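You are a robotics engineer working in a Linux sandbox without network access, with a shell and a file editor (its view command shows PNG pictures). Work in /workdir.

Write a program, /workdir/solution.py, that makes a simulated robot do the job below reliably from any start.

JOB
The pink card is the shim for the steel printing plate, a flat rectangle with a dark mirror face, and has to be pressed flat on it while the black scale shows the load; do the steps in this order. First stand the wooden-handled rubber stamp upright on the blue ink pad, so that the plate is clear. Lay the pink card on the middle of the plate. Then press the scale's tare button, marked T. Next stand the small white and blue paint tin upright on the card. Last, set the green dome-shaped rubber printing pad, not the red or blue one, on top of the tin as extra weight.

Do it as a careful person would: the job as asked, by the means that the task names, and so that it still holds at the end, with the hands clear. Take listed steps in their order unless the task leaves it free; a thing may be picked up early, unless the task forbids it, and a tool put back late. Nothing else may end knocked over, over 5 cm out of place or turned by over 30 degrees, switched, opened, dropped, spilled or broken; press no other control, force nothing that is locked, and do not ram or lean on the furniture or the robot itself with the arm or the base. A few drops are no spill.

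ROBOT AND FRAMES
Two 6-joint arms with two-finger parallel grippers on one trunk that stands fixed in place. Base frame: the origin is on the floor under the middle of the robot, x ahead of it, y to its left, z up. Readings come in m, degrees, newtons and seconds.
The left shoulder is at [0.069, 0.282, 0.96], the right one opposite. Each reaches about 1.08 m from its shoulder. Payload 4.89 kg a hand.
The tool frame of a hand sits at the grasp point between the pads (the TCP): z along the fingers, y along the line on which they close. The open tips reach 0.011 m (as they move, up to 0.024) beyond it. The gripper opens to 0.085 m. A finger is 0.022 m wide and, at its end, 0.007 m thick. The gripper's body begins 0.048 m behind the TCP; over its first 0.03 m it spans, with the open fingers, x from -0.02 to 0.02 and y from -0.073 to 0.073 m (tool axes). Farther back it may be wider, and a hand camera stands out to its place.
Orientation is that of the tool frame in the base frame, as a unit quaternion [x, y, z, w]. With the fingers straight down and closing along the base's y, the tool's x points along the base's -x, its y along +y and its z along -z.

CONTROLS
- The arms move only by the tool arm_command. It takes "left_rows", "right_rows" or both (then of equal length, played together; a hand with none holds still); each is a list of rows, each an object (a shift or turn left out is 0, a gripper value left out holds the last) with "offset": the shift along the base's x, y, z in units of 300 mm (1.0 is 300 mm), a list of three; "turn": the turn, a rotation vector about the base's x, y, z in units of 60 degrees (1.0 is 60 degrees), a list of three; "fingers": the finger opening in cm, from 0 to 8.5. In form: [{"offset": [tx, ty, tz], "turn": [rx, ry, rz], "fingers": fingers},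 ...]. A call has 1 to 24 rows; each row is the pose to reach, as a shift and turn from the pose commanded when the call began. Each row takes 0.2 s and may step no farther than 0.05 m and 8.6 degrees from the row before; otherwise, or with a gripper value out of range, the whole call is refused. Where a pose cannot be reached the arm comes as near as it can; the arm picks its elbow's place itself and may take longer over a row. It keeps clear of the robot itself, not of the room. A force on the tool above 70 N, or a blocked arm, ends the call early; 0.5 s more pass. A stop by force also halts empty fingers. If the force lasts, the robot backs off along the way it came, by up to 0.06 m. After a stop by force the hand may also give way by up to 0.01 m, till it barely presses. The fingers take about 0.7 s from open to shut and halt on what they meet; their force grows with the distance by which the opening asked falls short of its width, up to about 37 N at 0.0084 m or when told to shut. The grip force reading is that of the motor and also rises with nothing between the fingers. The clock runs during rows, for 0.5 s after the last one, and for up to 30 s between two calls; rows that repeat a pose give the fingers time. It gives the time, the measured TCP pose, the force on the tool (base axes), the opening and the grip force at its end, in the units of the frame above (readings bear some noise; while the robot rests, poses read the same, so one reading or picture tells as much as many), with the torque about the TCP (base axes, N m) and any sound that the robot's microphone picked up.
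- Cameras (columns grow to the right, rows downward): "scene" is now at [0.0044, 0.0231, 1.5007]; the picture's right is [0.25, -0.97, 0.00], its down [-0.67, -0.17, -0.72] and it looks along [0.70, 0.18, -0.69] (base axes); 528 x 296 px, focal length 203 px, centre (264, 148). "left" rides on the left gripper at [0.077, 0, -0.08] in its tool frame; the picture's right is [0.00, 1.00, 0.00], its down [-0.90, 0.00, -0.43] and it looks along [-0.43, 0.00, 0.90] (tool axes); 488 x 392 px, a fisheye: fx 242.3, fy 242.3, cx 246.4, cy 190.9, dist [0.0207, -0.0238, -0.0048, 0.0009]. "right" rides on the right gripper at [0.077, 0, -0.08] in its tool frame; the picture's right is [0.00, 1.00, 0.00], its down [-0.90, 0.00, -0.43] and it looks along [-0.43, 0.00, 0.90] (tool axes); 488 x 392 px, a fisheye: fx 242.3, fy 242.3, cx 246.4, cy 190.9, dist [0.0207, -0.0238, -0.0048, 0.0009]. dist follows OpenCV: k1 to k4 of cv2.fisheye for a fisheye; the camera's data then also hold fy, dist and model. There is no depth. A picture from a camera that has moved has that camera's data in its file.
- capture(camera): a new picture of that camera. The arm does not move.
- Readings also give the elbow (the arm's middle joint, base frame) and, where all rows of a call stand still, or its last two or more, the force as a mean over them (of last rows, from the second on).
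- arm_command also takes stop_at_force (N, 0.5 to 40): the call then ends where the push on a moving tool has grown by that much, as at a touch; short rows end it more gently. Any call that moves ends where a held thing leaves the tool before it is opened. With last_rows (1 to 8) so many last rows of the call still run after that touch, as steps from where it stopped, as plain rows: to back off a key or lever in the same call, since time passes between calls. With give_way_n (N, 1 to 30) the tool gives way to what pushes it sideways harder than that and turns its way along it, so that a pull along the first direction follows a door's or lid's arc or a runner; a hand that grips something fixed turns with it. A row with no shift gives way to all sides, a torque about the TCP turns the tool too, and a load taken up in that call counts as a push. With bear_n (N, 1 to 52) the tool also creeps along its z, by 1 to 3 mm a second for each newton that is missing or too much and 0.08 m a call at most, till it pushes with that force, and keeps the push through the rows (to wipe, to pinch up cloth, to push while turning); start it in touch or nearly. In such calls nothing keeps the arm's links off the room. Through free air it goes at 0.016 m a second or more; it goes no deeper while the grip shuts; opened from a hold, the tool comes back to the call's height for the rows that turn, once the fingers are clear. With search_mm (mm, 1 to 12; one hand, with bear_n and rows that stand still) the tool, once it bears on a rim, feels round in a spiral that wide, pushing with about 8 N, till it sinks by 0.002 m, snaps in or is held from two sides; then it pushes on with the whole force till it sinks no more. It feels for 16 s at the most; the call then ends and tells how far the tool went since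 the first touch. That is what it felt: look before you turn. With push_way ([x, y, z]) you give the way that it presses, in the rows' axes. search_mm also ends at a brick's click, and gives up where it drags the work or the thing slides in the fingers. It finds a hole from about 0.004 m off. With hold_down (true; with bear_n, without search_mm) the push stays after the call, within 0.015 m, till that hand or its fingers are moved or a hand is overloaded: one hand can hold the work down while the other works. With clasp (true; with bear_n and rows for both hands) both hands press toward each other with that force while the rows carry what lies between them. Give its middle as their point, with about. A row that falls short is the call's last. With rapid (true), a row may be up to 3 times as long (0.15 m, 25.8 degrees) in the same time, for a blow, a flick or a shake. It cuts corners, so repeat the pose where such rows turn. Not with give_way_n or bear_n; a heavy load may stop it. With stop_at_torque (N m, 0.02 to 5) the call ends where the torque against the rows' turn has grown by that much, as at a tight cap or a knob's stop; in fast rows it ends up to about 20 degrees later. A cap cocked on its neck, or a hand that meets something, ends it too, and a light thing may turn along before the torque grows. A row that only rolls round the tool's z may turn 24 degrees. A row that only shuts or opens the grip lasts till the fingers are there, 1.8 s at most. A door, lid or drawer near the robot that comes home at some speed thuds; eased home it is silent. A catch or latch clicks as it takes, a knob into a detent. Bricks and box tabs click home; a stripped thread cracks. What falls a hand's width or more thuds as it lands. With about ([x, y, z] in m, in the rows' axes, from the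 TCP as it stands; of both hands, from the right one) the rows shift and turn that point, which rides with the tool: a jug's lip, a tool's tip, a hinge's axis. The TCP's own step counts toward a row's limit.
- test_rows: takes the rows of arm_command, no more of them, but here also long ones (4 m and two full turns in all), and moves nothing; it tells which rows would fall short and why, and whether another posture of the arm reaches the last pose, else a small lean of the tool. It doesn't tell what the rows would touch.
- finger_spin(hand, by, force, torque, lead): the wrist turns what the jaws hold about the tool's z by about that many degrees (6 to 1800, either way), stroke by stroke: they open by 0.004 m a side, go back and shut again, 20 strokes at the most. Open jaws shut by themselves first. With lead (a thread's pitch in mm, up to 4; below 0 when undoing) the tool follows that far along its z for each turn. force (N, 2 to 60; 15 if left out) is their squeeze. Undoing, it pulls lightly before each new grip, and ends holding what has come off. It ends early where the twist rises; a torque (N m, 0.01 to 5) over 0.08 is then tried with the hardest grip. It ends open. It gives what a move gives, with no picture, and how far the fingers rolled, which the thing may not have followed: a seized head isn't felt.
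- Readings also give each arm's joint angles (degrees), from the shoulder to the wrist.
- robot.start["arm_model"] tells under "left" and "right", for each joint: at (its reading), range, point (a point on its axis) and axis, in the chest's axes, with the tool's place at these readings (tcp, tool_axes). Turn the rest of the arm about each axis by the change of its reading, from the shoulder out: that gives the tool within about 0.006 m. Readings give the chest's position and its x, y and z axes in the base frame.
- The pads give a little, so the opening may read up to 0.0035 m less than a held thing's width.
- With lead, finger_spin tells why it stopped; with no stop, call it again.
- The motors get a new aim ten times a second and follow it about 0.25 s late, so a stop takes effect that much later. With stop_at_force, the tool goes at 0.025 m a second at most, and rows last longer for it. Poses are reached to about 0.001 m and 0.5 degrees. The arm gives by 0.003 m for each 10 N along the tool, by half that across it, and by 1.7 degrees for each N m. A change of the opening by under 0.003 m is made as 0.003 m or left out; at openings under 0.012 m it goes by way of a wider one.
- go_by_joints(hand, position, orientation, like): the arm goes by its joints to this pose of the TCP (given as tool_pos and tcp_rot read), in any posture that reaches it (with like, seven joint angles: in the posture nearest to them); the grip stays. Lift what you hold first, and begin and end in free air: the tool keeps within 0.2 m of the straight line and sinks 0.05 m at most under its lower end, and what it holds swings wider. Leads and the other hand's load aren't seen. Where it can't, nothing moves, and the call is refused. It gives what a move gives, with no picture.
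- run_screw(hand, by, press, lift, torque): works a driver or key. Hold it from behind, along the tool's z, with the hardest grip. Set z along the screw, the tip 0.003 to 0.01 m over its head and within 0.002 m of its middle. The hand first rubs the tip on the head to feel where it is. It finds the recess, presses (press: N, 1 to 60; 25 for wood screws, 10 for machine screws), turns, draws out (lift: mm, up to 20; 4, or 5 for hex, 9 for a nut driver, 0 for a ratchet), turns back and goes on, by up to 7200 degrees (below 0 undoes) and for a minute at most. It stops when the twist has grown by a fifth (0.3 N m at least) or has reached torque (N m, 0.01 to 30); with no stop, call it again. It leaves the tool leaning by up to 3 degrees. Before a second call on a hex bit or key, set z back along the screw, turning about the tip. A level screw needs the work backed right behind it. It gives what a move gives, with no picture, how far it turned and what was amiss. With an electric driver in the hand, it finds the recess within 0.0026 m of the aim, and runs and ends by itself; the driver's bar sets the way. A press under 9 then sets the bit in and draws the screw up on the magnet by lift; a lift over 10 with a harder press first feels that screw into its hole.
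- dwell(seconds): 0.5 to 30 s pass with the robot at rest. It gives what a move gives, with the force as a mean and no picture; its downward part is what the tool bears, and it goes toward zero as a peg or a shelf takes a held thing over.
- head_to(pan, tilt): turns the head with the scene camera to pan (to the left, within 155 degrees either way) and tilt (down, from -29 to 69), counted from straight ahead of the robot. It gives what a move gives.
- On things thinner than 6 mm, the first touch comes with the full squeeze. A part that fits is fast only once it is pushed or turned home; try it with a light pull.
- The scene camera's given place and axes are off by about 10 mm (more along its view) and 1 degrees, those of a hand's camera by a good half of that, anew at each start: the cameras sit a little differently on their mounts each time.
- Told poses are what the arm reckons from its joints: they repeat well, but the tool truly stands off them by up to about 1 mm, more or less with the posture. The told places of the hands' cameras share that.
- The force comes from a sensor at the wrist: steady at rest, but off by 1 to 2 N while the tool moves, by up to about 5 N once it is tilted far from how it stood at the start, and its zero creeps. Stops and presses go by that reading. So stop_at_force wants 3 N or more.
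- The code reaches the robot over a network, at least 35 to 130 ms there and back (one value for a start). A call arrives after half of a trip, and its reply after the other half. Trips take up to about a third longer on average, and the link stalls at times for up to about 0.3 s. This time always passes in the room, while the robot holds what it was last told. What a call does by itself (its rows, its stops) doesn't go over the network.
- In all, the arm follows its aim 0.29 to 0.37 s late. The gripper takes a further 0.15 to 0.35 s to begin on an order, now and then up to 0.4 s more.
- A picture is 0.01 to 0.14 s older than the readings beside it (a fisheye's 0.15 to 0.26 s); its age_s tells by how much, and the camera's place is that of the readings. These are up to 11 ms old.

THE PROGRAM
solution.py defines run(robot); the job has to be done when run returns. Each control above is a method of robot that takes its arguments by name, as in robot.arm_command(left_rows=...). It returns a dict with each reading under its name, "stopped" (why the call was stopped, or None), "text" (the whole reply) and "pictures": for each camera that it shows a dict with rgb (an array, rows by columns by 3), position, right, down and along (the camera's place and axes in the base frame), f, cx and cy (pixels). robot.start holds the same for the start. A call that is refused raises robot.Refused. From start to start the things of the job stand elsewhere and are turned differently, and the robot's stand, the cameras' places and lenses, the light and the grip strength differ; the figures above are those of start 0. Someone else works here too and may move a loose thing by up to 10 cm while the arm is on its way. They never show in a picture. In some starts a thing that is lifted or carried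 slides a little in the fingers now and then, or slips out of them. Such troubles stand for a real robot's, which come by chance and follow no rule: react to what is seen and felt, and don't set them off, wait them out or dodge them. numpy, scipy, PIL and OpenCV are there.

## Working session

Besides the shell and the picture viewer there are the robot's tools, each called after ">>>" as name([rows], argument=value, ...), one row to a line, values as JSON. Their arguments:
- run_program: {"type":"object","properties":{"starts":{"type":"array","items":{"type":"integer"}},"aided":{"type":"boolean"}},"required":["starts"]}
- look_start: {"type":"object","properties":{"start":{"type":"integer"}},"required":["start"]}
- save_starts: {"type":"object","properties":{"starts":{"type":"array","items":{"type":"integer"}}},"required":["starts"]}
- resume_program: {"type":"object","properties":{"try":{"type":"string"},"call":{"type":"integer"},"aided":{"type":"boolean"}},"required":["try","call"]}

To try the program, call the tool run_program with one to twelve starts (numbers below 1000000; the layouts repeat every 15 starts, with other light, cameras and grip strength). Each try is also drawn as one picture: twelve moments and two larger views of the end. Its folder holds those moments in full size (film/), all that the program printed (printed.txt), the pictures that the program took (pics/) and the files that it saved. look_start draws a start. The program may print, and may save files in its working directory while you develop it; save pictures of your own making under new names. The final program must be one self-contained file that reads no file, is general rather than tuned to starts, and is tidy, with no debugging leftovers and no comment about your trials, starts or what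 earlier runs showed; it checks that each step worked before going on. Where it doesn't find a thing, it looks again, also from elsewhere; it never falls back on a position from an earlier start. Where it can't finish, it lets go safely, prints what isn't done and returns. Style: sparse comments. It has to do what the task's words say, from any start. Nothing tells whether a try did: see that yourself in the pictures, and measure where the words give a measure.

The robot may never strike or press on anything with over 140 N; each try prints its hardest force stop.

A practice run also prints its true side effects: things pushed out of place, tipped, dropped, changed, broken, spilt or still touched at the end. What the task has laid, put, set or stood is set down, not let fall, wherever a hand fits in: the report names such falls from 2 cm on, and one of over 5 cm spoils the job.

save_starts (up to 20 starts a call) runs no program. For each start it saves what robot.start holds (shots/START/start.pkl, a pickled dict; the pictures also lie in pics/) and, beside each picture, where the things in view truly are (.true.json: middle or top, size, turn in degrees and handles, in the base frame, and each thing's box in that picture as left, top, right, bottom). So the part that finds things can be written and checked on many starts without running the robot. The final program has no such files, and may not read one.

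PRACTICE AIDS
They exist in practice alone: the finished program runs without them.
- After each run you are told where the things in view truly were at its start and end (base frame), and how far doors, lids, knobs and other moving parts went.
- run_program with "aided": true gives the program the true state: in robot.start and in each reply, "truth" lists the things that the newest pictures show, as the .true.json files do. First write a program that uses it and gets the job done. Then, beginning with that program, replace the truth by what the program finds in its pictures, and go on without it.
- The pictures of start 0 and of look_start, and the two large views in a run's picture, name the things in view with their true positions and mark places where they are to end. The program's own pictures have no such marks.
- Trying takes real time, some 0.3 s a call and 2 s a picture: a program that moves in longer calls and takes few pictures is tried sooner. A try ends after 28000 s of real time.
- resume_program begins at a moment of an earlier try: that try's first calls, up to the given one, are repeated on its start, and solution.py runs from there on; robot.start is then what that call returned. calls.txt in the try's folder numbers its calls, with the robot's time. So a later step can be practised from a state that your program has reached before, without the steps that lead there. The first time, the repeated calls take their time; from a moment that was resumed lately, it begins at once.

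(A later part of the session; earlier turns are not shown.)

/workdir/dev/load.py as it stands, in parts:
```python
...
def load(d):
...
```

```bash
cd /workdir && cat dev/lib0.py dev/kin.py dev/load.py dev/e4.py summ.py dev/m.py && python3 summ.py
```

```text
import numpy as np, cv2, pickle
from scipy.spatial.transform import Rotation as Rot

def down(yaw=0.0, lean=0.0):
    base = Rot.from_quat([0, 1, 0, 0])
    return Rot.from_euler('z', yaw, degrees=True) * Rot.from_euler('y', -lean, degrees=True) * base

class Arm:
    def __init__(s, robot, side):
        s.robot, s.side = robot, side
        s.take(robot.start)
    def take(s, r):
        s.r = r
        k = s.side
        if k + '_tool_pos' not in r: return r
        s.p = np.array(r[k + '_tool_pos']); s.R = Rot.from_quat(r[k + '_tcp_rot'])
        s.F = np.array(r[k + '_ft_force']); s.T = np.array(r[k + '_ft_torque']); s.open = r[k + '_opening']; s.q = r[k + '_joint angles']
        return r
    def rows(s, p, R, fingers, step, turn):
        d = np.array(p) - s.p; w = (R * s.R.inv()).as_rotvec(degrees=True)
        n = int(max(1, np.ceil(np.linalg.norm(d) / step), np.ceil(np.linalg.norm(w) / turn)))
        return d, w, n
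    def go(s, p=None, R=None, fingers=None, step=0.04, turn=8.0, hold=0, **kw):
        p = s.p if p is None else p; R = s.R if R is None else R
        d, w, n = s.rows(p, R, fingers, step, turn)
        i = 0
        while i < n:
            m = min(24 - hold, n - i)
            rows = []
            for j in list(range(1, m + 1)) + [m] * hold:
                row = dict(offset=list(d * j / n / 0.3), turn=list(w * j / n / 60))
                if fingers is not None: row['fingers'] = fingers
                rows.append(row)
            s.take(s.robot.arm_command(**{s.side + '_rows': rows}, **kw))
            if s.r['stopped']: break
            i += m
        return s.r
    def by(s, d, **kw):
        return s.go(s.p + np.array(d), **kw)
    def grip(s, cm):
        return s.take(s.robot.arm_command(**{s.side + '_rows': [dict(fingers=cm)] * 2}))
    def show(s, tag=''):
        print(tag, s.side, 'p', s.p.round(4), 'F', s.F, 'T', s.T, 'open', s.open, 'gf', s.r[s.side + '_finger_force'], 'q', s.q, 'stop', s.r['stopped'] and s.r['stopped'][15:75], 't', s.r['clock'])

LOG = []
def snap(robot, cam, tag=''):
    r = robot.capture(camera=cam)
    LOG.append((tag, cam, r))
    pickle.dump(LOG, open('log.pkl', 'wb'))
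    return r
def truth(r):
    return {t['name']: t for t in r['truth']}
def card(r, tag=''):
    t = truth(r).get('delivery card')
    print(tag, 'card', t and [t[k] for k in ('centre', 'size', 'yaw', 'tilt', 'foot_top_z')])
    return t
def pinchR(psi, tilt, sgn=-1):
    psi, tilt = np.radians(psi), np.radians(tilt)
    z = np.array([np.cos(tilt) * np.cos(psi), np.cos(tilt) * np.sin(psi), -np.sin(tilt)])
    x = sgn * np.array([-np.sin(psi), np.cos(psi), 0])
    return Rot.from_matrix(np.c_[x, np.cross(z, x), z])
import numpy as np,pickle
from scipy.spatial.transform import Rotation as Rot
from scipy.optimize import least_squares
st=pickle.load(open('/workdir/shots/0/start.pkl','rb'))
M=st['arm_model']; chest=np.array(st['chest position'])
def fk(side,q):
    m=M[side]; R=np.eye(3); t=np.zeros(3); pts=[]
    for i in range(7):
        p=np.array(m['point'][i]); a=np.array(m['axis'][i])
        pts.append(R@p+t+chest)
        Ri=Rot.from_rotvec(a*np.radians(q[i]-m['at'][i])).as_matrix()
        t=R@(p-Ri@p)+t; R=R@Ri
    return R@np.array(m['tcp'])+t+chest, R@np.array(m['tool_axes']).T, np.array(pts)
def ik(side,p,R,q0):
    def f(x):
        P,Q,_=fk(side,np.insert(x,2,0)); return np.r_[P-p,0.3*Rot.from_matrix(Q@R.T).as_rotvec()]
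    r=least_squares(f,np.delete(q0,2),x_scale=30); return np.insert(r.x,2,0),np.linalg.norm(r.fun)
def pinchR(psi,tilt,sgn):
    z=np.array([np.cos(np.radians(tilt))*np.cos(np.radians(psi)),np.cos(np.radians(tilt))*np.sin(np.radians(psi)),-np.sin(np.radians(tilt))])
    x=sgn*np.array([-np.sin(np.radians(psi)),np.cos(np.radians(psi)),0]); return np.c_[x,np.cross(z,x),z]
if __name__=='__main__':
    np.set_printoptions(precision=2,suppress=True,linewidth=200)
    for side in('right','left'):
      for edge in(0.30,0.40):
        for y in (-0.25,-0.1):
          for psi in (0,-30):
            q=np.array(M[side]['at'],float); s=''
            for tilt in(90,60,45,30,20,10):
                q,e=ik(side,np.array([edge-0.025,y,0.912]),pinchR(psi,tilt,-1),q)
                if tilt in(30,10): s+=' | t%d q %s w1 %s'%(tilt,np.delete(q,2).round(0).astype(int),fk(side,q)[2][4])+(' ERR' if e>1e-3 else '')
            print(side,edge,y,psi,s)
import sys,glob,pickle,time,os
exec(''.join(open('/workdir/dev/'+f+'.py').read() for f in ('core','view','survey','find') if os.path.exists('/workdir/dev/'+f+'.py')))
np.set_printoptions(precision=4,suppress=True,linewidth=200)
def mkview(pic,mount,op=0.085):
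    A=np.array([pic[k] for k in('right','down','along')]).T
    C=np.array([[0,1,0],[-0.9033,0,-0.4289],[-0.4289,0,0.9033]]).T
    R=A@C.T; p=pic['position']-R@[0.0766,0,-0.08]
    return View(pic,mount,[g@R.T+p for g in gripper_parts(op)])
def load(d):
    log=pickle.load(open(d+'/log.pkl','rb')); V={}
    cf=d+'/mounts.pkl'; M=pickle.load(open(cf,'rb')) if os.path.exists(cf) else {}
    for side in('left','right'):
        mount=M.get(side,np.zeros(6)); V[side]=[mkview(r['pictures'][side],mount) for t,c,r in log if c==side]
        if side not in M: calibrate(V[side][:4],0.91); M[side]=mount
    pickle.dump(M,open(cf,'wb'))
    return V,{t['name']:t for _,_,r in log for t in r['truth']}
def both(robot, L, R, lp, rp):
    n = max(len(between((L.p, L.R), lp)), len(between((R.p, R.R), rp)))
    kw = {}
    for a, t in ((L, lp), (R, rp)):
        d = np.array(t[0]) - a.p; w = (t[1] * a.R.inv()).as_rotvec(degrees=True)
        kw[a.side + '_rows'] = [dict(offset=list(d * j / n / 0.3), turn=list(w * j / n / 60)) for j in list(range(1, n + 1)) + [n]]
    r = robot.arm_command(**kw); L.take(r); R.take(r)
def run(robot):
    L, R = Arm(robot, 'left'), Arm(robot, 'right')
    LOG.append(('start', None, robot.start))
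    for l, r in (((0.60, 0.46, 1.17, 65), (0.60, -0.24, 1.17, -60)), ((0.62, 0.32, 1.17, -70), (0.62, -0.10, 1.17, 70))):
        for k in (0, 1):
            both(robot, L, R, *[(np.array(t[:3]) + k * 0.045 * heading(t[3] - 90 * np.sign(t[3])), down(t[3])) for t in (l, r)])
            snap(robot, 'left'); snap(robot, 'right'); LOG.append(('pose', None, L.r))
import json,pickle,sys,glob
for s in sorted(int(p.split('/')[1]) for p in glob.glob('shots/*')):
    th={}
    for c in ['scene','right','left']:
        for t in json.load(open(f'shots/{s}/pics/000_{c}.true.json'))['things']:
            d=th.setdefault(t['name'],dict(t,cams=''))
            if 'box' in t: d['cams']+=c[0]
    st=pickle.load(open(f'shots/{s}/start.pkl','rb'))
    print('==',s,st['left_tool_pos'],st['right_tool_pos'],st['text'].split('\n')[-1], st['chest position'])
    for n,t in th.items():
        if 'cap' in n: continue
        print('   %-26s'%n,t.get('centre',t.get('top')),t.get('size'),t.get('yaw'),t.get('foot_top_z'),t['cams'])
import sys,cv2,numpy as np
# m.py out cols scale files...
out,cols,sc=sys.argv[1],int(sys.argv[2]),float(sys.argv[3])
ims=[]
for f in sys.argv[4:]:
    im=cv2.imread(f); im=cv2.resize(im,None,fx=sc,fy=sc,interpolation=cv2.INTER_CUBIC if sc>1 else cv2.INTER_AREA)
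    cv2.putText(im,'/'.join(f.split('/')[-3:]).replace('pics/','')[:-4],(4,14),0,0.45,(0,255,255),1); ims.append(im)
H=max(i.shape[0] for i in ims); W=max(i.shape[1] for i in ims)
ims=[cv2.copyMakeBorder(i,0,H-i.shape[0],0,W-i.shape[1],0) for i in ims]
while len(ims)%cols: ims.append(ims[0]*0)
cv2.imwrite(out,np.vstack([np.hstack(ims[i:i+cols]) for i in range(0,len(ims),cols)]))
== 0 [0.5508, 0.3183, 1.1557] [0.3819, -0.068, 1.2106] head pan, tilt: [14.3, 43.6] [0.0001, -0.0001, 0.9602]
   rubber stamp               [0.65, 0.133, 0.977] [0.062, 0.032, 0.078] 90.0 [0.938, 1.016] srl
   stamp pad                  [0.908, -0.267, 0.924] [0.096, 0.058] 42.0 None 
   delivery card              [0.683, -0.071, 0.911] [0.127, 0.076, 0.002] 162.0 [0.91, 0.912] srl
   steel printing plate       [0.65, 0.133, 0.933] [0.1, 0.15, 0.01] 90.0 [0.928, 0.938] srl
   ink scale tare button      [0.542, 0.078, 0.929] None None None rl
   small enamel tin           [0.55, 0.39, 0.946] [0.074, 0.074, 0.072] 72.0 [0.91, 0.982] srl
   spare printing pad         [0.47, 0.274, 0.938] [0.058, 0.058, 0.056] -123.0 [0.91, 0.966] srl
   ink scale                  [0.628, 0.133, 0.919] [0.17, 0.22, 0.018] -90.0 [0.91, 0.928] srl
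   red ink bottle             [0.828, 0.36, 0.974] [0.062, 0.062, 0.128] -82.0 [0.91, 1.038] sl
   thinner bottle             [0.838, 0.25, 0.974] [0.062, 0.062, 0.128] -96.0 [0.91, 1.038] srl
   blue ink bottle            [0.828, 0.47, 0.974] [0.062, 0.062, 0.128] -90.0 [0.91, 1.038] srl
   stirring stick             [0.868, 0.13, 0.988] [0.014, 0.014, 0.162] 90.0 [0.914, 1.062] srl
   stick pot                  [0.868, 0.11, 0.947] [0.052, 0.052, 0.075] 90.0 [0.91, 0.985] srl
== 1 [0.4904, 0.2715, 1.2124] [0.4597, -0.117, 1.1945] head pan, tilt: [6.4, 45.1] [0.0001, 0.0, 0.9599]
   rubber stamp               [0.6, 0.072, 0.977] [0.062, 0.032, 0.078] 90.0 [0.938, 1.016] srl
   stamp pad                  [0.835, -0.334, 0.924] [0.096, 0.058] 68.0 None 
   delivery card              [0.463, -0.266, 0.911] [0.127, 0.076, 0.002] 150.0 [0.91, 0.912] srl
   steel printing plate       [0.6, 0.072, 0.933] [0.1, 0.15, 0.01] 90.0 [0.928, 0.938] srl
   ink scale tare button      [0.492, 0.017, 0.929] None None None rl
   small enamel tin           [0.658, 0.233, 0.946] [0.074, 0.074, 0.072] -14.0 [0.91, 0.982] srl
   spare printing pad         [0.495, 0.351, 0.938] [0.058, 0.058, 0.056] -155.0 [0.91, 0.966] srl
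   ink scale                  [0.578, 0.072, 0.919] [0.17, 0.22, 0.018] -90.0 [0.91, 0.928] srl
   thinner bottle             [0.788, 0.25, 0.974] [0.062, 0.062, 0.128] -96.0 [0.91, 1.038] srl
   red ink bottle             [0.778, 0.36, 0.974] [0.062, 0.062, 0.128] -82.0 [0.91, 1.038] srl
   stirring stick             [0.818, 0.13, 0.988] [0.014, 0.014, 0.162] 90.0 [0.914, 1.062] sl
   printed green-grip toothbrush [0.528, -0.427, 0.923] [0.186, 0.014, 0.018] 178.0 [0.914, 0.932] srl
   blue ink bottle            [0.778, 0.47, 0.974] [0.062, 0.062, 0.128] -90.0 [0.91, 1.038] srl
== 2 [0.4563, 0.5852, 1.176] [0.4736, 0.0263, 1.1583] head pan, tilt: [10.8, 53.5] [0.0001, 0.0001, 0.9601]
   rubber stamp               [0.6, 0.231, 0.977] [0.062, 0.032, 0.078] 90.0 [0.938, 1.016] srl
   stamp pad                  [0.588, 0.047, 0.924] [0.096, 0.058] 98.0 None 
   delivery card              [0.458, -0.116, 0.911] [0.127, 0.076, 0.002] -102.0 [0.91, 0.912] srl
   steel printing plate       [0.6, 0.231, 0.933] [0.1, 0.15, 0.01] 90.0 [0.928, 0.938] srl
   ink scale tare button      [0.492, 0.176, 0.929] None None None rl
   small enamel tin           [0.5, 0.492, 0.946] [0.074, 0.074, 0.072] -39.0 [0.91, 0.982] srl
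   spare printing pad         [0.613, 0.638, 0.938] [0.058, 0.058, 0.056] -144.0 [0.91, 0.966] srl
   ink pad                    [0.552, 0.042, 0.918] [0.11, 0.144, 0.016] 98.0 [0.91, 0.926] srl
   ink scale                  [0.578, 0.231, 0.919] [0.17, 0.22, 0.018] -90.0 [0.91, 0.928] srl
   printed green-grip toothbrush [0.528, -0.269, 0.923] [0.186, 0.014, 0.018] 178.0 [0.914, 0.932] srl
   blue ink bottle            [0.778, 0.52, 0.974] [0.062, 0.062, 0.128] -90.0 [0.91, 1.038] srl
   stirring stick             [0.818, 0.18, 0.988] [0.014, 0.014, 0.162] 90.0 [0.914, 1.062] sr
   printed pink-grip toothbrush [0.528, -0.309, 0.923] [0.186, 0.014, 0.018] 180.0 [0.914, 0.932] sr
   steel curing tray          [0.528, -0.309, 0.918] [0.15, 0.215, 0.016] 90.0 [0.91, 0.926] srl
== 3 [0.5017, 0.45, 1.2445] [0.3854, -0.045, 1.239] head pan, tilt: [1.5, 46.3] [-0.0, -0.0001, 0.96]
   rubber stamp               [0.6, 0.164, 0.977] [0.062, 0.032, 0.078] 90.0 [0.938, 1.016] srl
   stamp pad                  [0.792, -0.276, 0.924] [0.096, 0.058] 61.0 None 
   delivery card              [0.407, -0.041, 0.911] [0.127, 0.076, 0.002] 100.0 [0.91, 0.912] srl
   steel printing plate       [0.6, 0.164, 0.933] [0.1, 0.15, 0.01] 90.0 [0.928, 0.938] srl
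   ink scale tare button      [0.492, 0.109, 0.929] None None None rl
   small enamel tin           [0.678, 0.408, 0.946] [0.074, 0.074, 0.072] -126.0 [0.91, 0.982] srl
   spare printing pad         [0.385, 0.397, 0.938] [0.058, 0.058, 0.056] 7.0 [0.91, 0.966] srl
   blue ink bottle            [0.778, 0.47, 0.974] [0.062, 0.062, 0.128] -90.0 [0.91, 1.038] srl
   red ink bottle             [0.778, 0.36, 0.974] [0.062, 0.062, 0.128] -82.0 [0.91, 1.038] srl
   ink scale                  [0.578, 0.164, 0.919] [0.17, 0.22, 0.018] -90.0 [0.91, 0.928] srl
   thinner bottle             [0.788, 0.25, 0.974] [0.062, 0.062, 0.128] -96.0 [0.91, 1.038] sl
== 4 [0.4769, 0.4385, 1.2115] [0.388, -0.0012, 1.235] head pan, tilt: [14.1, 44.7] [-0.0, 0.0001, 0.9601]
   rubber stamp               [0.65, 0.127, 0.977] [0.062, 0.032, 0.078] 90.0 [0.938, 1.016] srl
   stamp pad                  [0.873, -0.188, 0.924] [0.096, 0.058] -162.0 None 
   delivery card              [0.542, -0.056, 0.911] [0.127, 0.076, 0.002] -58.0 [0.91, 0.912] srl
   steel printing plate       [0.65, 0.127, 0.933] [0.1, 0.15, 0.01] 90.0 [0.928, 0.938] srl
   ink scale tare button      [0.542, 0.072, 0.929] None None None rl
   small enamel tin           [0.459, 0.448, 0.946] [0.074, 0.074, 0.072] 2.0 [0.91, 0.982] srl
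   spare printing pad         [0.583, 0.525, 0.938] [0.058, 0.058, 0.056] -37.0 [0.91, 0.966] srl
   ink scale                  [0.628, 0.127, 0.919] [0.17, 0.22, 0.018] -90.0 [0.91, 0.928] srl
   blue ink bottle            [0.828, 0.42, 0.974] [0.062, 0.062, 0.128] -90.0 [0.91, 1.038] srl
   red ink bottle             [0.828, 0.31, 0.974] [0.062, 0.062, 0.128] -82.0 [0.91, 1.038] sl
== 5 [0.4591, 0.4088, 1.1835] [0.3853, -0.0484, 1.1899] head pan, tilt: [18.5, 55.4] [-0.0, 0.0, 0.96]
   rubber stamp               [0.6, 0.104, 0.977] [0.062, 0.032, 0.078] 90.0 [0.938, 1.016] srl
   stamp pad                  [0.874, -0.074, 0.924] [0.096, 0.058] -151.0 None 
   delivery card              [0.467, -0.105, 0.911] [0.127, 0.076, 0.002] 129.0 [0.91, 0.912] srl
   steel printing plate       [0.6, 0.104, 0.933] [0.1, 0.15, 0.01] 90.0 [0.928, 0.938] srl
   ink scale tare button      [0.492, 0.049, 0.929] None None None rl
   small enamel tin           [0.642, 0.465, 0.946] [0.074, 0.074, 0.072] -128.0 [0.91, 0.982] srl
   spare printing pad         [0.52, 0.512, 0.938] [0.058, 0.058, 0.056] -47.0 [0.91, 0.966] srl
   ink scale                  [0.578, 0.104, 0.919] [0.17, 0.22, 0.018] -90.0 [0.91, 0.928] srl
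   blue ink bottle            [0.778, 0.42, 0.974] [0.062, 0.062, 0.128] -90.0 [0.91, 1.038] srl
   red ink bottle             [0.778, 0.31, 0.974] [0.062, 0.062, 0.128] -82.0 [0.91, 1.038] sl
   thinner bottle             [0.788, 0.2, 0.974] [0.062, 0.062, 0.128] -96.0 [0.91, 1.038] srl
== 6 [0.4356, 0.3533, 1.2488] [0.3873, -0.0235, 1.2372] head pan, tilt: [13.5, 46.9] [-0.0002, -0.0, 0.96]
   rubber stamp               [0.6, 0.11, 0.977] [0.062, 0.032, 0.078] 90.0 [0.938, 1.016] srl
   stamp pad                  [0.58, -0.062, 0.924] [0.096, 0.058] -86.0 None 
   delivery card              [0.412, -0.192, 0.911] [0.127, 0.076, 0.002] 17.0 [0.91, 0.912] srl
   steel printing plate       [0.6, 0.11, 0.933] [0.1, 0.15, 0.01] 90.0 [0.928, 0.938] srl
   ink scale tare button      [0.492, 0.055, 0.929] None None None rl
   small enamel tin           [0.621, 0.411, 0.946] [0.074, 0.074, 0.072] -75.0 [0.91, 0.982] srl
   spare printing pad         [0.398, 0.514, 0.938] [0.058, 0.058, 0.056] 159.0 [0.91, 0.966] srl
   ink pad                    [0.616, -0.059, 0.918] [0.11, 0.144, 0.016] -86.0 [0.91, 0.926] srl
   ink scale                  [0.578, 0.11, 0.919] [0.17, 0.22, 0.018] -90.0 [0.91, 0.928] srl
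   red ink bottle             [0.778, 0.36, 0.974] [0.062, 0.062, 0.128] -82.0 [0.91, 1.038] srl
== 7 [0.5642, 0.3618, 1.1572] [0.4675, -0.0805, 1.1977] head pan, tilt: [7.2, 46.5] [0.0002, 0.0002, 0.9601]
   rubber stamp               [0.623, 0.03, 0.977] [0.062, 0.032, 0.078] 90.0 [0.938, 1.016] srl
   stamp pad                  [0.601, -0.193, 0.924] [0.096, 0.058] -152.0 None 
   delivery card              [0.365, -0.25, 0.911] [0.127, 0.076, 0.002] -85.0 [0.91, 0.912] srl
   steel printing plate       [0.623, 0.03, 0.933] [0.1, 0.15, 0.01] 90.0 [0.928, 0.938] srl
   ink scale tare button      [0.515, -0.025, 0.929] None None None rl
   small enamel tin           [0.602, 0.425, 0.946] [0.074, 0.074, 0.072] -11.0 [0.91, 0.982] srl
   spare printing pad         [0.425, 0.155, 0.938] [0.058, 0.058, 0.056] 101.0 [0.91, 0.966] srl
   red ink bottle             [0.728, 0.36, 0.974] [0.062, 0.062, 0.128] -82.0 [0.91, 1.038] srl
   blue ink bottle            [0.728, 0.47, 0.974] [0.062, 0.062, 0.128] -90.0 [0.91, 1.038] srl
   thinner bottle             [0.738, 0.25, 0.974] [0.062, 0.062, 0.128] -96.0 [0.91, 1.038] srl
   ink scale                  [0.601, 0.03, 0.919] [0.17, 0.22, 0.018] -90.0 [0.91, 0.928] srl
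   stirring stick             [0.768, 0.13, 0.988] [0.014, 0.014, 0.162] 90.0 [0.914, 1.062] s
   ink pad                    [0.618, -0.225, 0.918] [0.11, 0.144, 0.016] -152.0 [0.91, 0.926] srl
== 8 [0.5653, 0.2651, 1.1879] [0.4462, -0.162, 1.2403] head pan, tilt: [12.7, 48.4] [0.0, 0.0, 0.9601]
   rubber stamp               [0.623, 0.03, 0.977] [0.062, 0.032, 0.078] 90.0 [0.938, 1.016] srl
   stamp pad                  [0.799, -0.409, 0.924] [0.096, 0.058] 17.0 None 
   delivery card              [0.538, -0.185, 0.911] [0.127, 0.076, 0.002] 98.0 [0.91, 0.912] srl
   steel printing plate       [0.623, 0.03, 0.933] [0.1, 0.15, 0.01] 90.0 [0.928, 0.938] srl
   ink scale tare button      [0.515, -0.025, 0.929] None None None rl
   small enamel tin           [0.825, 0.398, 0.946] [0.074, 0.074, 0.072] 99.0 [0.91, 0.982] srl
   spare printing pad         [0.546, 0.399, 0.938] [0.058, 0.058, 0.056] -25.0 [0.91, 0.966] srl
   thinner bottle             [0.738, 0.25, 0.974] [0.062, 0.062, 0.128] -96.0 [0.91, 1.038] srl
   red ink bottle             [0.728, 0.36, 0.974] [0.062, 0.062, 0.128] -82.0 [0.91, 1.038] srl
   stirring stick             [0.768, 0.13, 0.988] [0.014, 0.014, 0.162] 90.0 [0.914, 1.062] srl
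   blue ink bottle            [0.728, 0.47, 0.974] [0.062, 0.062, 0.128] -90.0 [0.91, 1.038] srl
   stick pot                  [0.768, 0.11, 0.947] [0.052, 0.052, 0.075] 90.0 [0.91, 0.985] srl
   ink scale                  [0.601, 0.03, 0.919] [0.17, 0.22, 0.018] -90.0 [0.91, 0.928] srl
== 9 [0.4837, 0.2827, 1.2162] [0.5125, -0.2819, 1.2163] head pan, tilt: [-1.9, 43.1] [0.0002, 0.0, 0.9599]
   rubber stamp               [0.55, 0.073, 0.977] [0.062, 0.032, 0.078] 90.0 [0.938, 1.016] srl
   stamp pad                  [0.67, -0.208, 0.924] [0.096, 0.058] -94.0 None 
   delivery card              [0.366, -0.124, 0.911] [0.127, 0.076, 0.002] -49.0 [0.91, 0.912] srl
   steel printing plate       [0.55, 0.073, 0.933] [0.1, 0.15, 0.01] 90.0 [0.928, 0.938] srl
   ink scale tare button      [0.442, 0.018, 0.929] None None None rl
   small enamel tin           [0.604, 0.369, 0.946] [0.074, 0.074, 0.072] 147.0 [0.91, 0.982] srl
   spare printing pad         [0.361, 0.237, 0.938] [0.058, 0.058, 0.056] -163.0 [0.91, 0.966] srl
   printed green-grip toothbrush [0.478, -0.427, 0.923] [0.186, 0.014, 0.018] 178.0 [0.914, 0.932] srl
   solvent spray trigger      [0.758, -0.493, 1.135] None None None r
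   printed pink-grip toothbrush [0.478, -0.467, 0.923] [0.186, 0.014, 0.018] 180.0 [0.914, 0.932] srl
   ink pad                    [0.706, -0.211, 0.918] [0.11, 0.144, 0.016] -94.0 [0.91, 0.926] srl
   steel curing tray          [0.478, -0.467, 0.918] [0.15, 0.215, 0.016] 90.0 [0.91, 0.926] srl
   thinner bottle             [0.738, 0.25, 0.974] [0.062, 0.062, 0.128] -96.0 [0.91, 1.038] srl
== 10 [0.4583, 0.3227, 1.1627] [0.4658, -0.0899, 1.192] head pan, tilt: [5.5, 46.2] [-0.0001, -0.0002, 0.9601]
   rubber stamp               [0.65, 0.111, 0.977] [0.062, 0.032, 0.078] 90.0 [0.938, 1.016] srl
   stamp pad                  [0.724, -0.292, 0.924] [0.096, 0.058] 1.0 None 
   delivery card              [0.479, -0.264, 0.911] [0.127, 0.076, 0.002] -9.0 [0.91, 0.912] srl
   steel printing plate       [0.65, 0.111, 0.933] [0.1, 0.15, 0.01] 90.0 [0.928, 0.938] srl
   ink scale tare button      [0.542, 0.056, 0.929] None None None rl
   small enamel tin           [0.647, 0.391, 0.946] [0.074, 0.074, 0.072] -3.0 [0.91, 0.982] srl
   spare printing pad         [0.453, 0.243, 0.938] [0.058, 0.058, 0.056] -2.0 [0.91, 0.966] srl
   ink scale                  [0.628, 0.111, 0.919] [0.17, 0.22, 0.018] -90.0 [0.91, 0.928] srl
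   printed green-grip toothbrush [0.578, -0.389, 0.923] [0.186, 0.014, 0.018] 178.0 [0.914, 0.932] srl
   ink pad                    [0.723, -0.256, 0.918] [0.11, 0.144, 0.016] 1.0 [0.91, 0.926] srl
   red ink bottle             [0.828, 0.31, 0.974] [0.062, 0.062, 0.128] -82.0 [0.91, 1.038] srl
   blue ink bottle            [0.828, 0.42, 0.974] [0.062, 0.062, 0.128] -90.0 [0.91, 1.038] srl
   thinner bottle             [0.838, 0.2, 0.974] [0.062, 0.062, 0.128] -96.0 [0.91, 1.038] sl
== 11 [0.6024, 0.4355, 1.1654] [0.387, -0.0317, 1.2257] head pan, tilt: [15.4, 50.6] [-0.0001, 0.0001, 0.96]
   rubber stamp               [0.6, 0.129, 0.977] [0.062, 0.032, 0.078] 90.0 [0.938, 1.016] srl
   stamp pad                  [0.759, -0.126, 0.924] [0.096, 0.058] 66.0 None 
   delivery card              [0.451, -0.237, 0.911] [0.127, 0.076, 0.002] 147.0 [0.91, 0.912] sr
   steel printing plate       [0.6, 0.129, 0.933] [0.1, 0.15, 0.01] 90.0 [0.928, 0.938] srl
   ink scale tare button      [0.492, 0.074, 0.929] None None None rl
   small enamel tin           [0.444, 0.468, 0.946] [0.074, 0.074, 0.072] -23.0 [0.91, 0.982] srl
   spare printing pad         [0.538, 0.515, 0.938] [0.058, 0.058, 0.056] -172.0 [0.91, 0.966] srl
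   blue ink bottle            [0.778, 0.47, 0.974] [0.062, 0.062, 0.128] -90.0 [0.91, 1.038] srl
   red ink bottle             [0.778, 0.36, 0.974] [0.062, 0.062, 0.128] -82.0 [0.91, 1.038] srl
   thinner bottle             [0.788, 0.25, 0.974] [0.062, 0.062, 0.128] -96.0 [0.91, 1.038] sl
   spent sponge               [0.828, 0.63, 0.926] None None None srl
   ink scale                  [0.578, 0.129, 0.919] [0.17, 0.22, 0.018] -90.0 [0.91, 0.928] srl
   stirring stick             [0.818, 0.13, 0.988] [0.014, 0.014, 0.162] 90.0 [0.914, 1.062] srl
== 12 [0.4535, 0.1393, 1.2301] [0.4344, -0.191, 1.2459] head pan, tilt: [-13.2, 58.6] [-0.0002, -0.0, 0.9602]
   rubber stamp               [0.55, -0.019, 0.977] [0.062, 0.032, 0.078] 90.0 [0.938, 1.016] srl
   stamp pad                  [0.5, -0.245, 0.924] [0.096, 0.058] -41.0 None 
   delivery card              [0.359, -0.316, 0.911] [0.127, 0.076, 0.002] -75.0 [0.91, 0.912] srl
   steel printing plate       [0.55, -0.019, 0.933] [0.1, 0.15, 0.01] 90.0 [0.928, 0.938] srl
   ink scale tare button      [0.442, -0.074, 0.929] None None None rl
   small enamel tin           [0.57, 0.234, 0.946] [0.074, 0.074, 0.072] -148.0 [0.91, 0.982] srl
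   spare printing pad         [0.334, 0.009, 0.938] [0.058, 0.058, 0.056] 83.0 [0.91, 0.966] srl
   ink pad                    [0.524, -0.218, 0.918] [0.11, 0.144, 0.016] -41.0 [0.91, 0.926] srl
   ink scale                  [0.528, -0.019, 0.919] [0.17, 0.22, 0.018] -90.0 [0.91, 0.928] srl
   stirring stick             [0.768, 0.13, 0.988] [0.014, 0.014, 0.162] 90.0 [0.914, 1.062] srl
   thinner bottle             [0.738, 0.25, 0.974] [0.062, 0.062, 0.128] -96.0 [0.91, 1.038] srl
   stick pot                  [0.768, 0.11, 0.947] [0.052, 0.052, 0.075] 90.0 [0.91, 0.985] srl
   red ink bottle             [0.728, 0.36, 0.974] [0.062, 0.062, 0.128] -82.0 [0.91, 1.038] sr
== 13 [0.5733, 0.5049, 1.1507] [0.3883, -0.0009, 1.244] head pan, tilt: [25.3, 52.4] [0.0001, -0.0001, 0.9601]
   rubber stamp               [0.65, 0.138, 0.977] [0.062, 0.032, 0.078] 90.0 [0.938, 1.016] srl
   stamp pad                  [0.636, -0.104, 0.924] [0.096, 0.058] -137.0 None 
   delivery card              [0.482, -0.059, 0.911] [0.127, 0.076, 0.002] -19.0 [0.91, 0.912] srl
   steel printing plate       [0.65, 0.138, 0.933] [0.1, 0.15, 0.01] 90.0 [0.928, 0.938] srl
   ink scale tare button      [0.542, 0.083, 0.929] None None None rl
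   small enamel tin           [0.543, 0.523, 0.946] [0.074, 0.074, 0.072] 114.0 [0.91, 0.982] srl
   spare printing pad         [0.585, 0.343, 0.938] [0.058, 0.058, 0.056] -86.0 [0.91, 0.966] srl
   blue ink bottle            [0.828, 0.47, 0.974] [0.062, 0.062, 0.128] -90.0 [0.91, 1.038] srl
   red ink bottle             [0.828, 0.36, 0.974] [0.062, 0.062, 0.128] -82.0 [0.91, 1.038] sl
   white mixing cup           [0.77, 0.78, 0.95] [0.072, 0.07, 0.08] 90.0 [0.91, 0.99] srl
   spent sponge               [0.878, 0.63, 0.926] None None None srl
   top ink bench drawer       [0.654, 0.622, 0.778] None None None sr
   thinner bottle             [0.838, 0.25, 0.974] [0.062, 0.062, 0.128] -96.0 [0.91, 1.038] srl
== 14 [0.493, 0.2662, 1.2199] [0.4544, -0.1355, 1.209] head pan, tilt: [7.3, 49.5] [-0.0001, 0.0001, 0.96]
   rubber stamp               [0.6, 0.09, 0.977] [0.062, 0.032, 0.078] 90.0 [0.938, 1.016] srl
   stamp pad                  [0.714, -0.278, 0.924] [0.096, 0.058] -100.0 None 
   delivery card              [0.549, -0.265, 0.911] [0.127, 0.076, 0.002] 179.0 [0.91, 0.912] srl
   steel printing plate       [0.6, 0.09, 0.933] [0.1, 0.15, 0.01] 90.0 [0.928, 0.938] srl
   ink scale tare button      [0.492, 0.035, 0.929] None None None rl
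   small enamel tin           [0.672, 0.413, 0.946] [0.074, 0.074, 0.072] 99.0 [0.91, 0.982] srl
   spare printing pad         [0.405, 0.088, 0.938] [0.058, 0.058, 0.056] 119.0 [0.91, 0.966] srl
   ink scale                  [0.578, 0.09, 0.919] [0.17, 0.22, 0.018] -90.0 [0.91, 0.928] srl
   thinner bottle             [0.788, 0.25, 0.974] [0.062, 0.062, 0.128] -96.0 [0.91, 1.038] srl
   red ink bottle             [0.778, 0.36, 0.974] [0.062, 0.062, 0.128] -82.0 [0.91, 1.038] srl
   printed green-grip toothbrush [0.528, -0.41, 0.923] [0.186, 0.014, 0.018] 178.0 [0.914, 0.932] srl
   stirring stick             [0.818, 0.13, 0.988] [0.014, 0.014, 0.162] 90.0 [0.914, 1.062] sl
   ink pad                    [0.75, -0.284, 0.918] [0.11, 0.144, 0.016] -100.0 [0.91, 0.926] srl
```

```bash
cd /workdir && ls runs/006_start38 runs/006_start38/pics && python3 dev/m.py v/a.png 4 0.9 $(ls runs/006_start38/pics/*.png | grep -v scene | tail -8) && cat dev/t_sc.py dev/t_shape.py dev/t_map.py && python3 -c "
import pickle
st=pickle.load(open('shots/0/start.pkl','rb'))
print(st.keys()); print(st['arm_model']); print(st['text'])
print({k:(v if k!='rgb' else v.shape) for k,v in st['pictures']['scene'].items()})
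"; nproc; free -g
```

```text
runs/006_start38:
calls.txt
film
film.png
log.pkl
mounts.pkl
pics
printed.txt
solution.py

runs/006_start38/pics:
000_left.json
000_left.png
000_right.json
000_right.png
000_scene.json
000_scene.png
002_left.json
002_left.png
003_right.json
003_right.png
005_left.json
005_left.png
006_right.json
006_right.png
009_left.json
009_left.png
010_right.json
010_right.png
012_left.json
012_left.png
013_right.json
013_right.png
exec(open('dev/load.py').read())
ims=[]
for d in sorted(glob.glob('runs/006_*'))+sorted(glob.glob('runs/005_*'))[:3]:
    V,T=load(d); p=np.array(T['steel printing plate']['centre'])
    for v in V['left']+V['right']:
        G=grid(p[:2]-[0.16,0.11],p[:2]+[0.12,0.11],0.938,0.001)[:280,:220]
        if v.sample(v.open_sight,G).mean()>0.75: ims.append(v.sample(v.rgb,G)[::-1,::-1,::-1])
ims=ims[:24]; ims+=[ims[0]*0]*(24-len(ims))
cv2.imwrite('v/a.png',np.vstack([np.hstack(ims[i:i+8]) for i in range(0,24,8)]))
exec(open('dev/load.py').read())
data=[load(d) for d in sorted(glob.glob('runs/00[256]_*'))]
def stamp(x): return [box((-x[0],x[0]),(-x[1],x[1]),(x[2],x[3])), lathe((x[4],x[3]),(x[4],x[5])), lathe((x[4],x[5]),*[(x[6]*np.cos(a),x[7]+(0.078-x[7])*np.sin(a)) for a in np.radians([-20,0,25,50,75])])]
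def dome(x): return [lathe((x[0],x[1]),(x[2],x[3]),(x[4],x[5]),(0.003,0.056))]
for name,col,model,x0 in(('rubber stamp','wood',stamp,[.031,.016,.005,.022,.007,.035,.0155,.062]),('spare printing pad','green',dome,[.027,.008,.026,.03,.016,.05])):
    W=[]
    for V,T in data:
        t=T[name]; p=at_height(t['centre'],t['foot_top_z'][0]); R=spin(t['yaw'])
        for v in V['left']+V['right']:
            uv=v.project(np.vstack([R.apply(q)+p for q in model(x0)])); lo=(uv.min(0)-6).astype(int); hi=(uv.max(0)+6).astype(int)
            if lo.min()<0 or hi[0]>487 or hi[1]>391 or v.open_sight[lo[1]:hi[1],lo[0]:hi[0]].mean()<0.97 or (hi-lo).max()<45: continue
            W.append((v,R,p,lo,hi-lo,v.coloured(col)[lo[1]:hi[1],lo[0]:hi[0]].astype(np.float32)))
    def f(x): return np.concatenate([cv2.GaussianBlur(v.draw([R.apply(q)+p for q in model(x)],lo,sz,3)-m,(0,0),1).ravel() for v,R,p,lo,sz,m in W])
    r=least_squares(f,x0,diff_step=0.04,x_scale=0.001,max_nfev=12); print(name,len(W),r.x)
    ims=[]
    for v,R,p,lo,sz,m in W[::max(1,len(W)//12)][:12]:
        im=cv2.resize(v.rgb[lo[1]:lo[1]+sz[1],lo[0]:lo[0]+sz[0],::-1],(150,150)); d=cv2.resize(v.draw([R.apply(q)+p for q in model(r.x)],lo,sz,3),(150,150)); mm=cv2.resize(m,(150,150))
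        ims.append(np.vstack([im,(np.dstack([d*0,d,mm])*255).astype(np.uint8)]))
    cv2.imwrite('v/%s.png'%col,np.hstack(ims))
a,b=cv2.imread('v/wood.png'),cv2.imread('v/green.png'); w=min(a.shape[1],b.shape[1])
V=data[0][0]['right']; c=np.hstack([(v.rgb[:,:,::-1]*(0.45+0.55*v.open_sight[...,None])+[40,0,0]*(1-v.open_sight[...,None])).astype(np.uint8) for v in V[2:6]])
cv2.imwrite('v/a.png',np.vstack([a[:,:w],b[:,:w],c[:,:w]]))
import sys,glob,pickle,time,os
exec(open('dev/core.py').read()+open('dev/view.py').read()+open('dev/survey.py').read())
ims=[]
for s in sys.argv[1:]:
    d=glob.glob('runs/*_start'+s)[-1]
    log=pickle.load(open(d+'/log.pkl','rb')); P=[]
    for side in('left','right'):
        mount=np.zeros(6); views=[View(r['pictures'][side],mount) for t,c,r in log if c==side]
        ok=calibrate(views,0.91); t0=time.time()
        P+=[stereo(*views[:2]),stereo(*views[2:])]; print(ok,(mount*1000).round(1),time.time()-t0,len(P[-1]),np.median(P[-1][:,2]))
    P=np.vstack(P); low,high=np.array([0.2,-0.8]),np.array([1.1,0.9])
    P=P[np.all((P[:,:2]>low)&(P[:,:2]<high-0.01),1)&(P[:,2]>0.9)]
    H=np.full((113,213),-0.05); ij=((P[:,:2]-low)/0.008).astype(int); np.maximum.at(H,(ij[:,0],ij[:,1]),P[:,2]-0.91)
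    im=cv2.applyColorMap((np.clip(H/0.3,0,1)*255).astype(np.uint8),cv2.COLORMAP_TURBO); im[H<-0.02]=0; im=cv2.resize(im,None,fx=4,fy=4,interpolation=cv2.INTER_NEAREST)
    for t,c,r in log:
        for th in r['truth']:
            if 'size' in th and 'centre' in th and th['size'][2]>0.05:
                p=((np.array(th['centre'][:2])-low)/0.002).astype(int); cv2.circle(im,(int(p[1]),int(p[0])),int(th['size'][0]/0.004),(255,255,255),1)
    ims.append(im[::-1,::-1])
cv2.imwrite('v/a.png',np.vstack([np.hstack(ims[i:i+2]) for i in range(0,len(ims),2)]))
dict_keys(['stopped', 'text', 'clock', 'left_tool_pos', 'left_tcp_rot', 'left_ft_force', 'left_ft_torque', 'left_opening', 'left_finger_force', 'left_joint angles', 'left_elbow', 'right_tool_pos', 'right_tcp_rot', 'right_ft_force', 'right_ft_torque', 'right_opening', 'right_finger_force', 'right_joint angles', 'right_elbow', 'chest position', 'chest axes', 'head pan, tilt', 'pictures', 'arm_model'])
{'left': {'at': [-3.76, -1.2, 0.0, 89.34, 88.13, 90.06, -3.74], 'range': [[-170.0, 170.0], [-95.0, 112.0], [0.0, 0.0], [2.0, 164.0], [-66.0, 273.0], [-170.0, 170.0], [-175.0, 175.0]], 'point': [[0.06, 0.42, 0.0], [0.069, 0.2823, 0.0], [0.069, 0.2823, 0.0], [0.0516, 0.4124, 0.4249], [0.4426, 0.4381, 0.4376], [0.4509, 0.3114, 0.4376], [0.5506, 0.318, 0.3376]], 'axis': [[0.0, 0.0, -1.0], [-0.0655, 0.9979, 0.0], [0.0, 0.0, 0.0], [-0.0655, 0.9979, 0.0], [0.0655, -0.9979, 0.0], [0.9979, 0.0655, -0.0002], [0.0003, -0.0011, 1.0]], 'slides': [False, False, False, False, False, False, False], 'tcp': [0.5506, 0.3182, 0.1956], 'tool_axes': [[-1.0, -0.0003, 0.0003], [-0.0003, 1.0, 0.0011], [-0.0003, 0.0011, -1.0]]}, 'right': {'at': [31.23, -3.79, 0.0, 83.7, 79.91, 90.01, 31.23], 'range': [[-170.0, 170.0], [-95.0, 112.0], [0.0, 0.0], [2.0, 164.0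], [-66.0, 273.0], [-170.0, 170.0], [-175.0, 175.0]], 'point': [[0.06, -0.42, 0.0], [-0.0115, -0.302, 0.0], [-0.0115, -0.302, 0.0], [0.0324, -0.4286, 0.4241], [0.3624, -0.2285, 0.4927], [0.2965, -0.1199, 0.4927], [0.382, -0.0681, 0.3928]], 'axis': [[0.0, 0.0, 1.0], [-0.5185, 0.8551, 0.0], [0.0, 0.0, 0.0], [-0.5185, 0.8551, 0.0], [0.5185, -0.8551, 0.0], [-0.8551, -0.5185, 0.0], [0.0001, -0.0002, -1.0]], 'slides': [False, False, False, False, False, False, False], 'tcp': [0.3821, -0.0681, 0.2507], 'tool_axes': [[-1.0, 0.0001, -0.0001], [0.0001, 1.0, -0.0002], [0.0001, -0.0002, -1.0]]}}
clock: 0.0
left_tool_pos: [0.5508, 0.3183, 1.1557]
left_tcp_rot: [0.0, 1.0, 0.001, 0.0]
left_ft_force: [0.0, 0.0, 0.0]
left_ft_torque: [0.0, 0.0, 0.0]
left_opening: 0.0851
left_finger_force: 0.0
left_joint angles: [-3.8, -1.2, 0.0, 89.3, 88.1, 90.1, -3.7]
left_elbow: [0.0521, 0.412, 1.3852]
right_tool_pos: [0.3819, -0.068, 1.2106]
right_tcp_rot: [0.0, 1.0, 0.0, 0.0]
right_ft_force: [0.0, 0.0, 0.0]
right_ft_torque: [0.0, 0.0, 0.0]
right_opening: 0.0851
right_finger_force: 0.1
right_joint angles: [31.2, -3.8, 0.0, 83.7, 79.9, 90.0, 31.2]
right_elbow: [0.0319, -0.4292, 1.3839]
chest position: [0.0001, -0.0001, 0.9602]
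chest axes: [[1.0, 0.0, 0.0], [0.0, 1.0, 0.0], [0.0, 0.0, 1.0]]
head pan, tilt: [14.3, 43.6]
{'position': array([0.0044, 0.0231, 1.5007]), 'right': array([ 0.2474, -0.9689,  0.    ]), 'down': array([-0.668 , -0.1706, -0.7244]), 'along': array([ 0.7018,  0.1792, -0.6894]), 'f': 203.1, 'cx': 264.0, 'cy': 148.0, 'age_s': 0.023, 'rgb': (296, 528, 3)}
2
               total        used        free      shared  buff/cache   available
Mem:               3           0           3           0           0           3
Swap:              0           0           0
```

View /workdir/v/a.png

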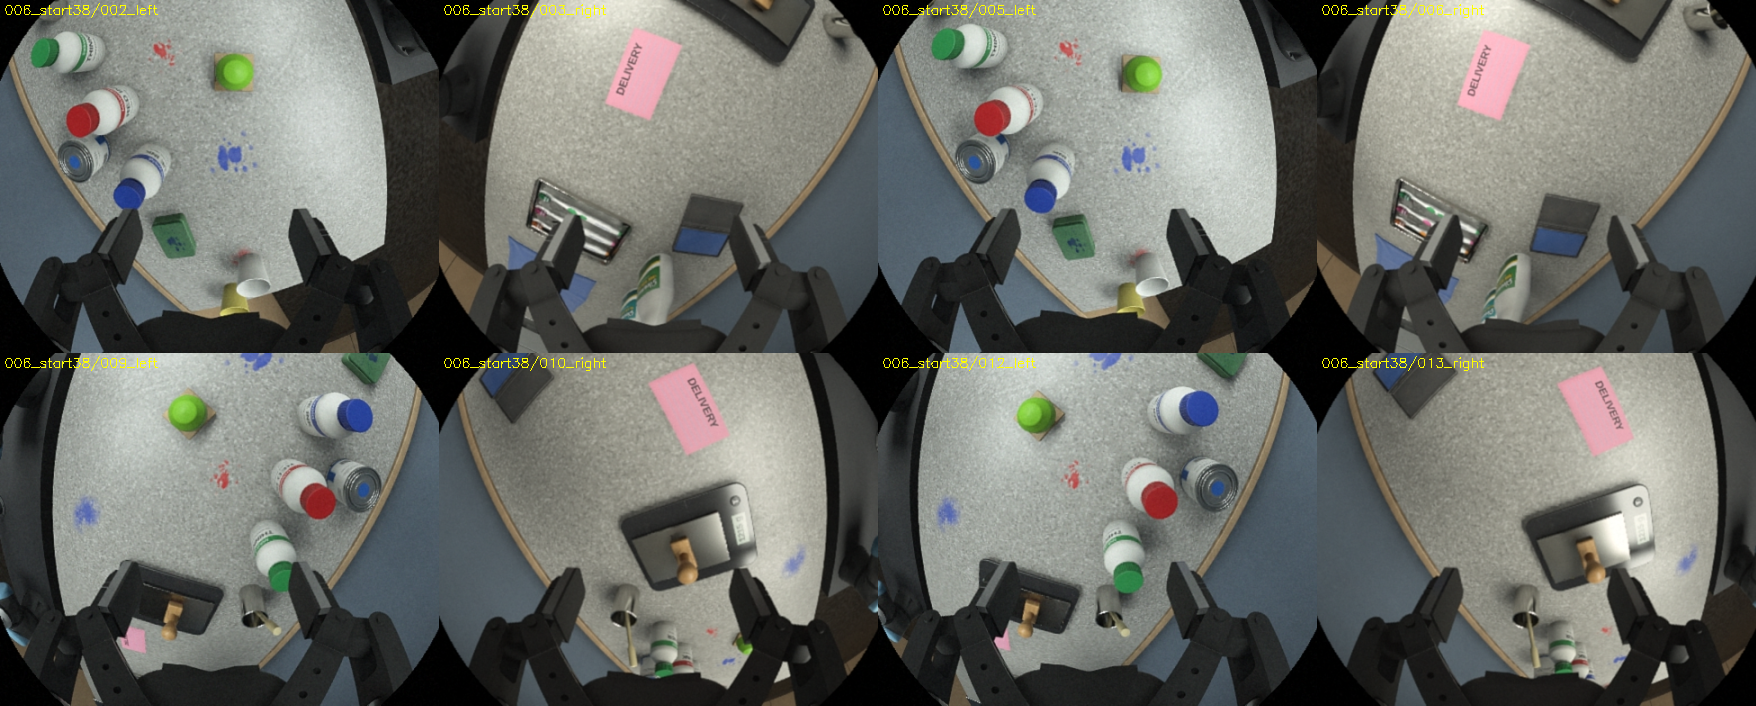

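View /workdir/start0/pics/000_scene.png

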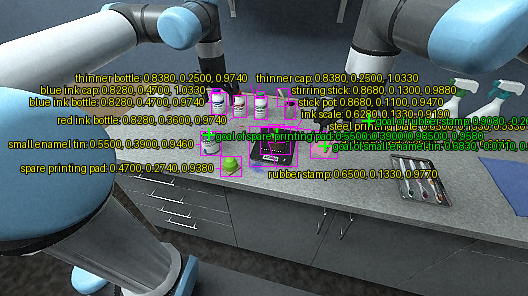

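```bash
cd /workdir && ls runs/004_start9/film runs/004_start9/pics | head -60; cat runs/004_start9/calls.txt | cut -c1-150 | tail -15; python3 -c "
import cv2,glob
for f in sorted(glob.glob('runs/004_start9/film/*'))[:2]: print(f,cv2.imread(f).shape)
"
```

```text
runs/004_start9/film:
00_0s.png
01_7s.png
02_13s.png
03_24s.png
04_31s.png
05_37s.png
06_42s.png
07_42s.png
08_49s.png
09_60s.png
10_63s.png
11_63s.png

runs/004_start9/pics:
039_scene.json
039_scene.png
046_left.json
046_left.png
047_right.json
047_right.png
050_left.json
050_left.png
051_right.json
051_right.png
053_left.json
053_left.png
054_right.json
054_right.png
060_left.json
060_left.png
061_right.json
061_right.png
062_scene.json
062_scene.png
37 52.6 s capture
38 52.7 s capture
39 54.6 s arm_command
40 54.7 s capture
41 54.8 s capture
42 56.6 s arm_command
43 56.7 s capture
44 56.8 s capture
45 58.3 s arm_command
46 59.8 s arm_command
47 61.3 s arm_command
48 62.8 s arm_command
49 62.9 s capture
50 63.0 s capture
51 63.1 s capture
runs/004_start9/film/00_0s.png (400, 640, 3)
runs/004_start9/film/01_7s.png (400, 640, 3)
```

View /workdir/runs/004_start9/film.png

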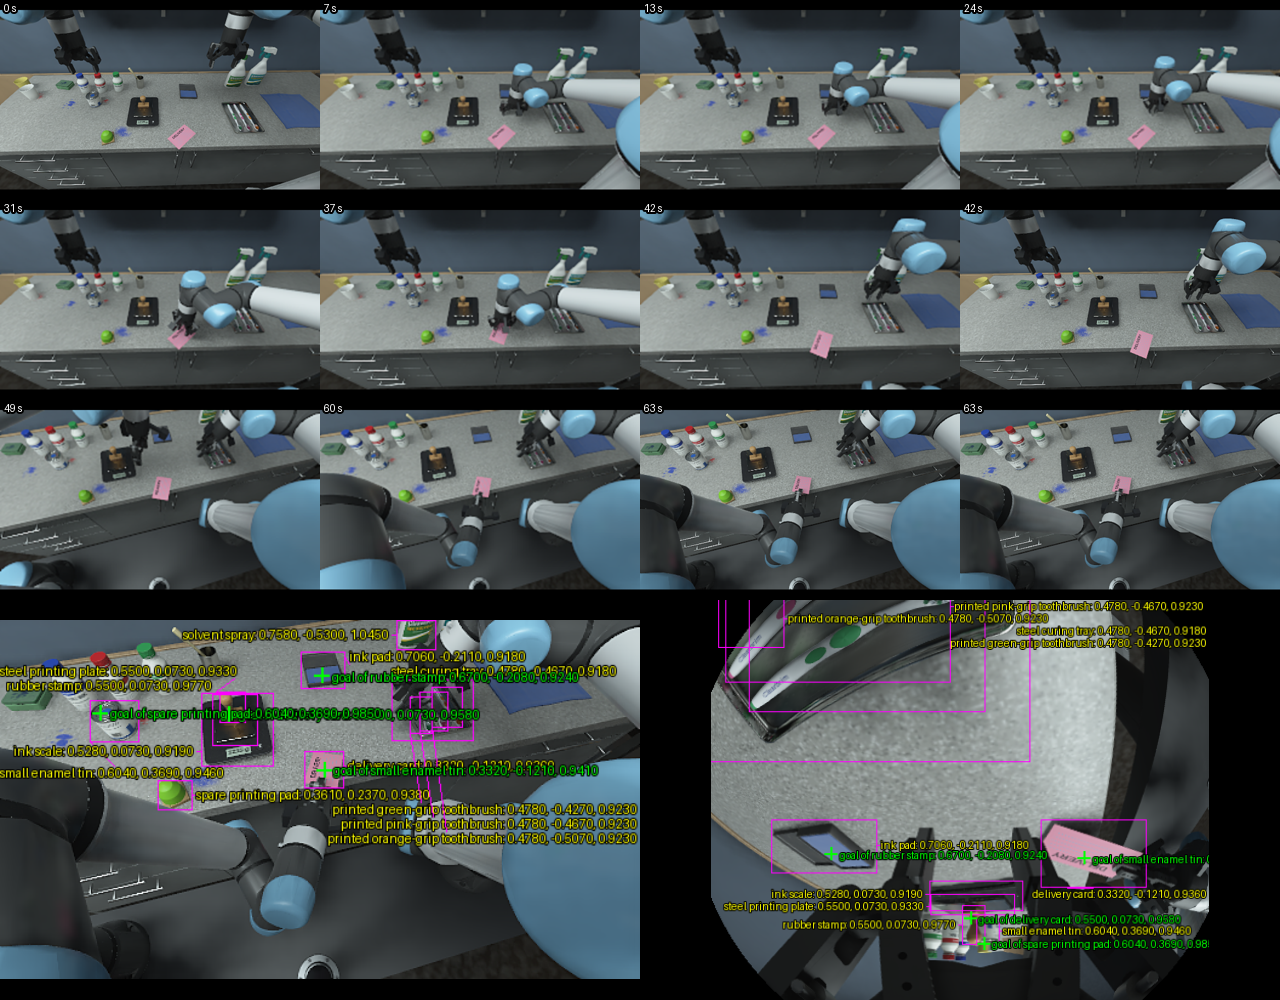

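```bash
cd /workdir && python3 -c "
import cv2,numpy as np
a=cv2.imread('runs/004_start9/film/09_60s.png')[120:330,230:420]
b=cv2.imread('runs/004_start9/film/08_49s.png')[0:210,200:390]
c=cv2.imread('runs/004_start9/film/00_0s.png')[0:210,70:260]
d=cv2.imread('runs/004_start9/film/06_42s.png')[20:230,430:620]
im=np.hstack([a,b,c,d]); im=(255*(im/255.)**0.6).astype(np.uint8)
cv2.imwrite('v/a.png',cv2.resize(im,None,fx=2.2,fy=2.2,interpolation=cv2.INTER_CUBIC))"
```

```text
(no output)
```

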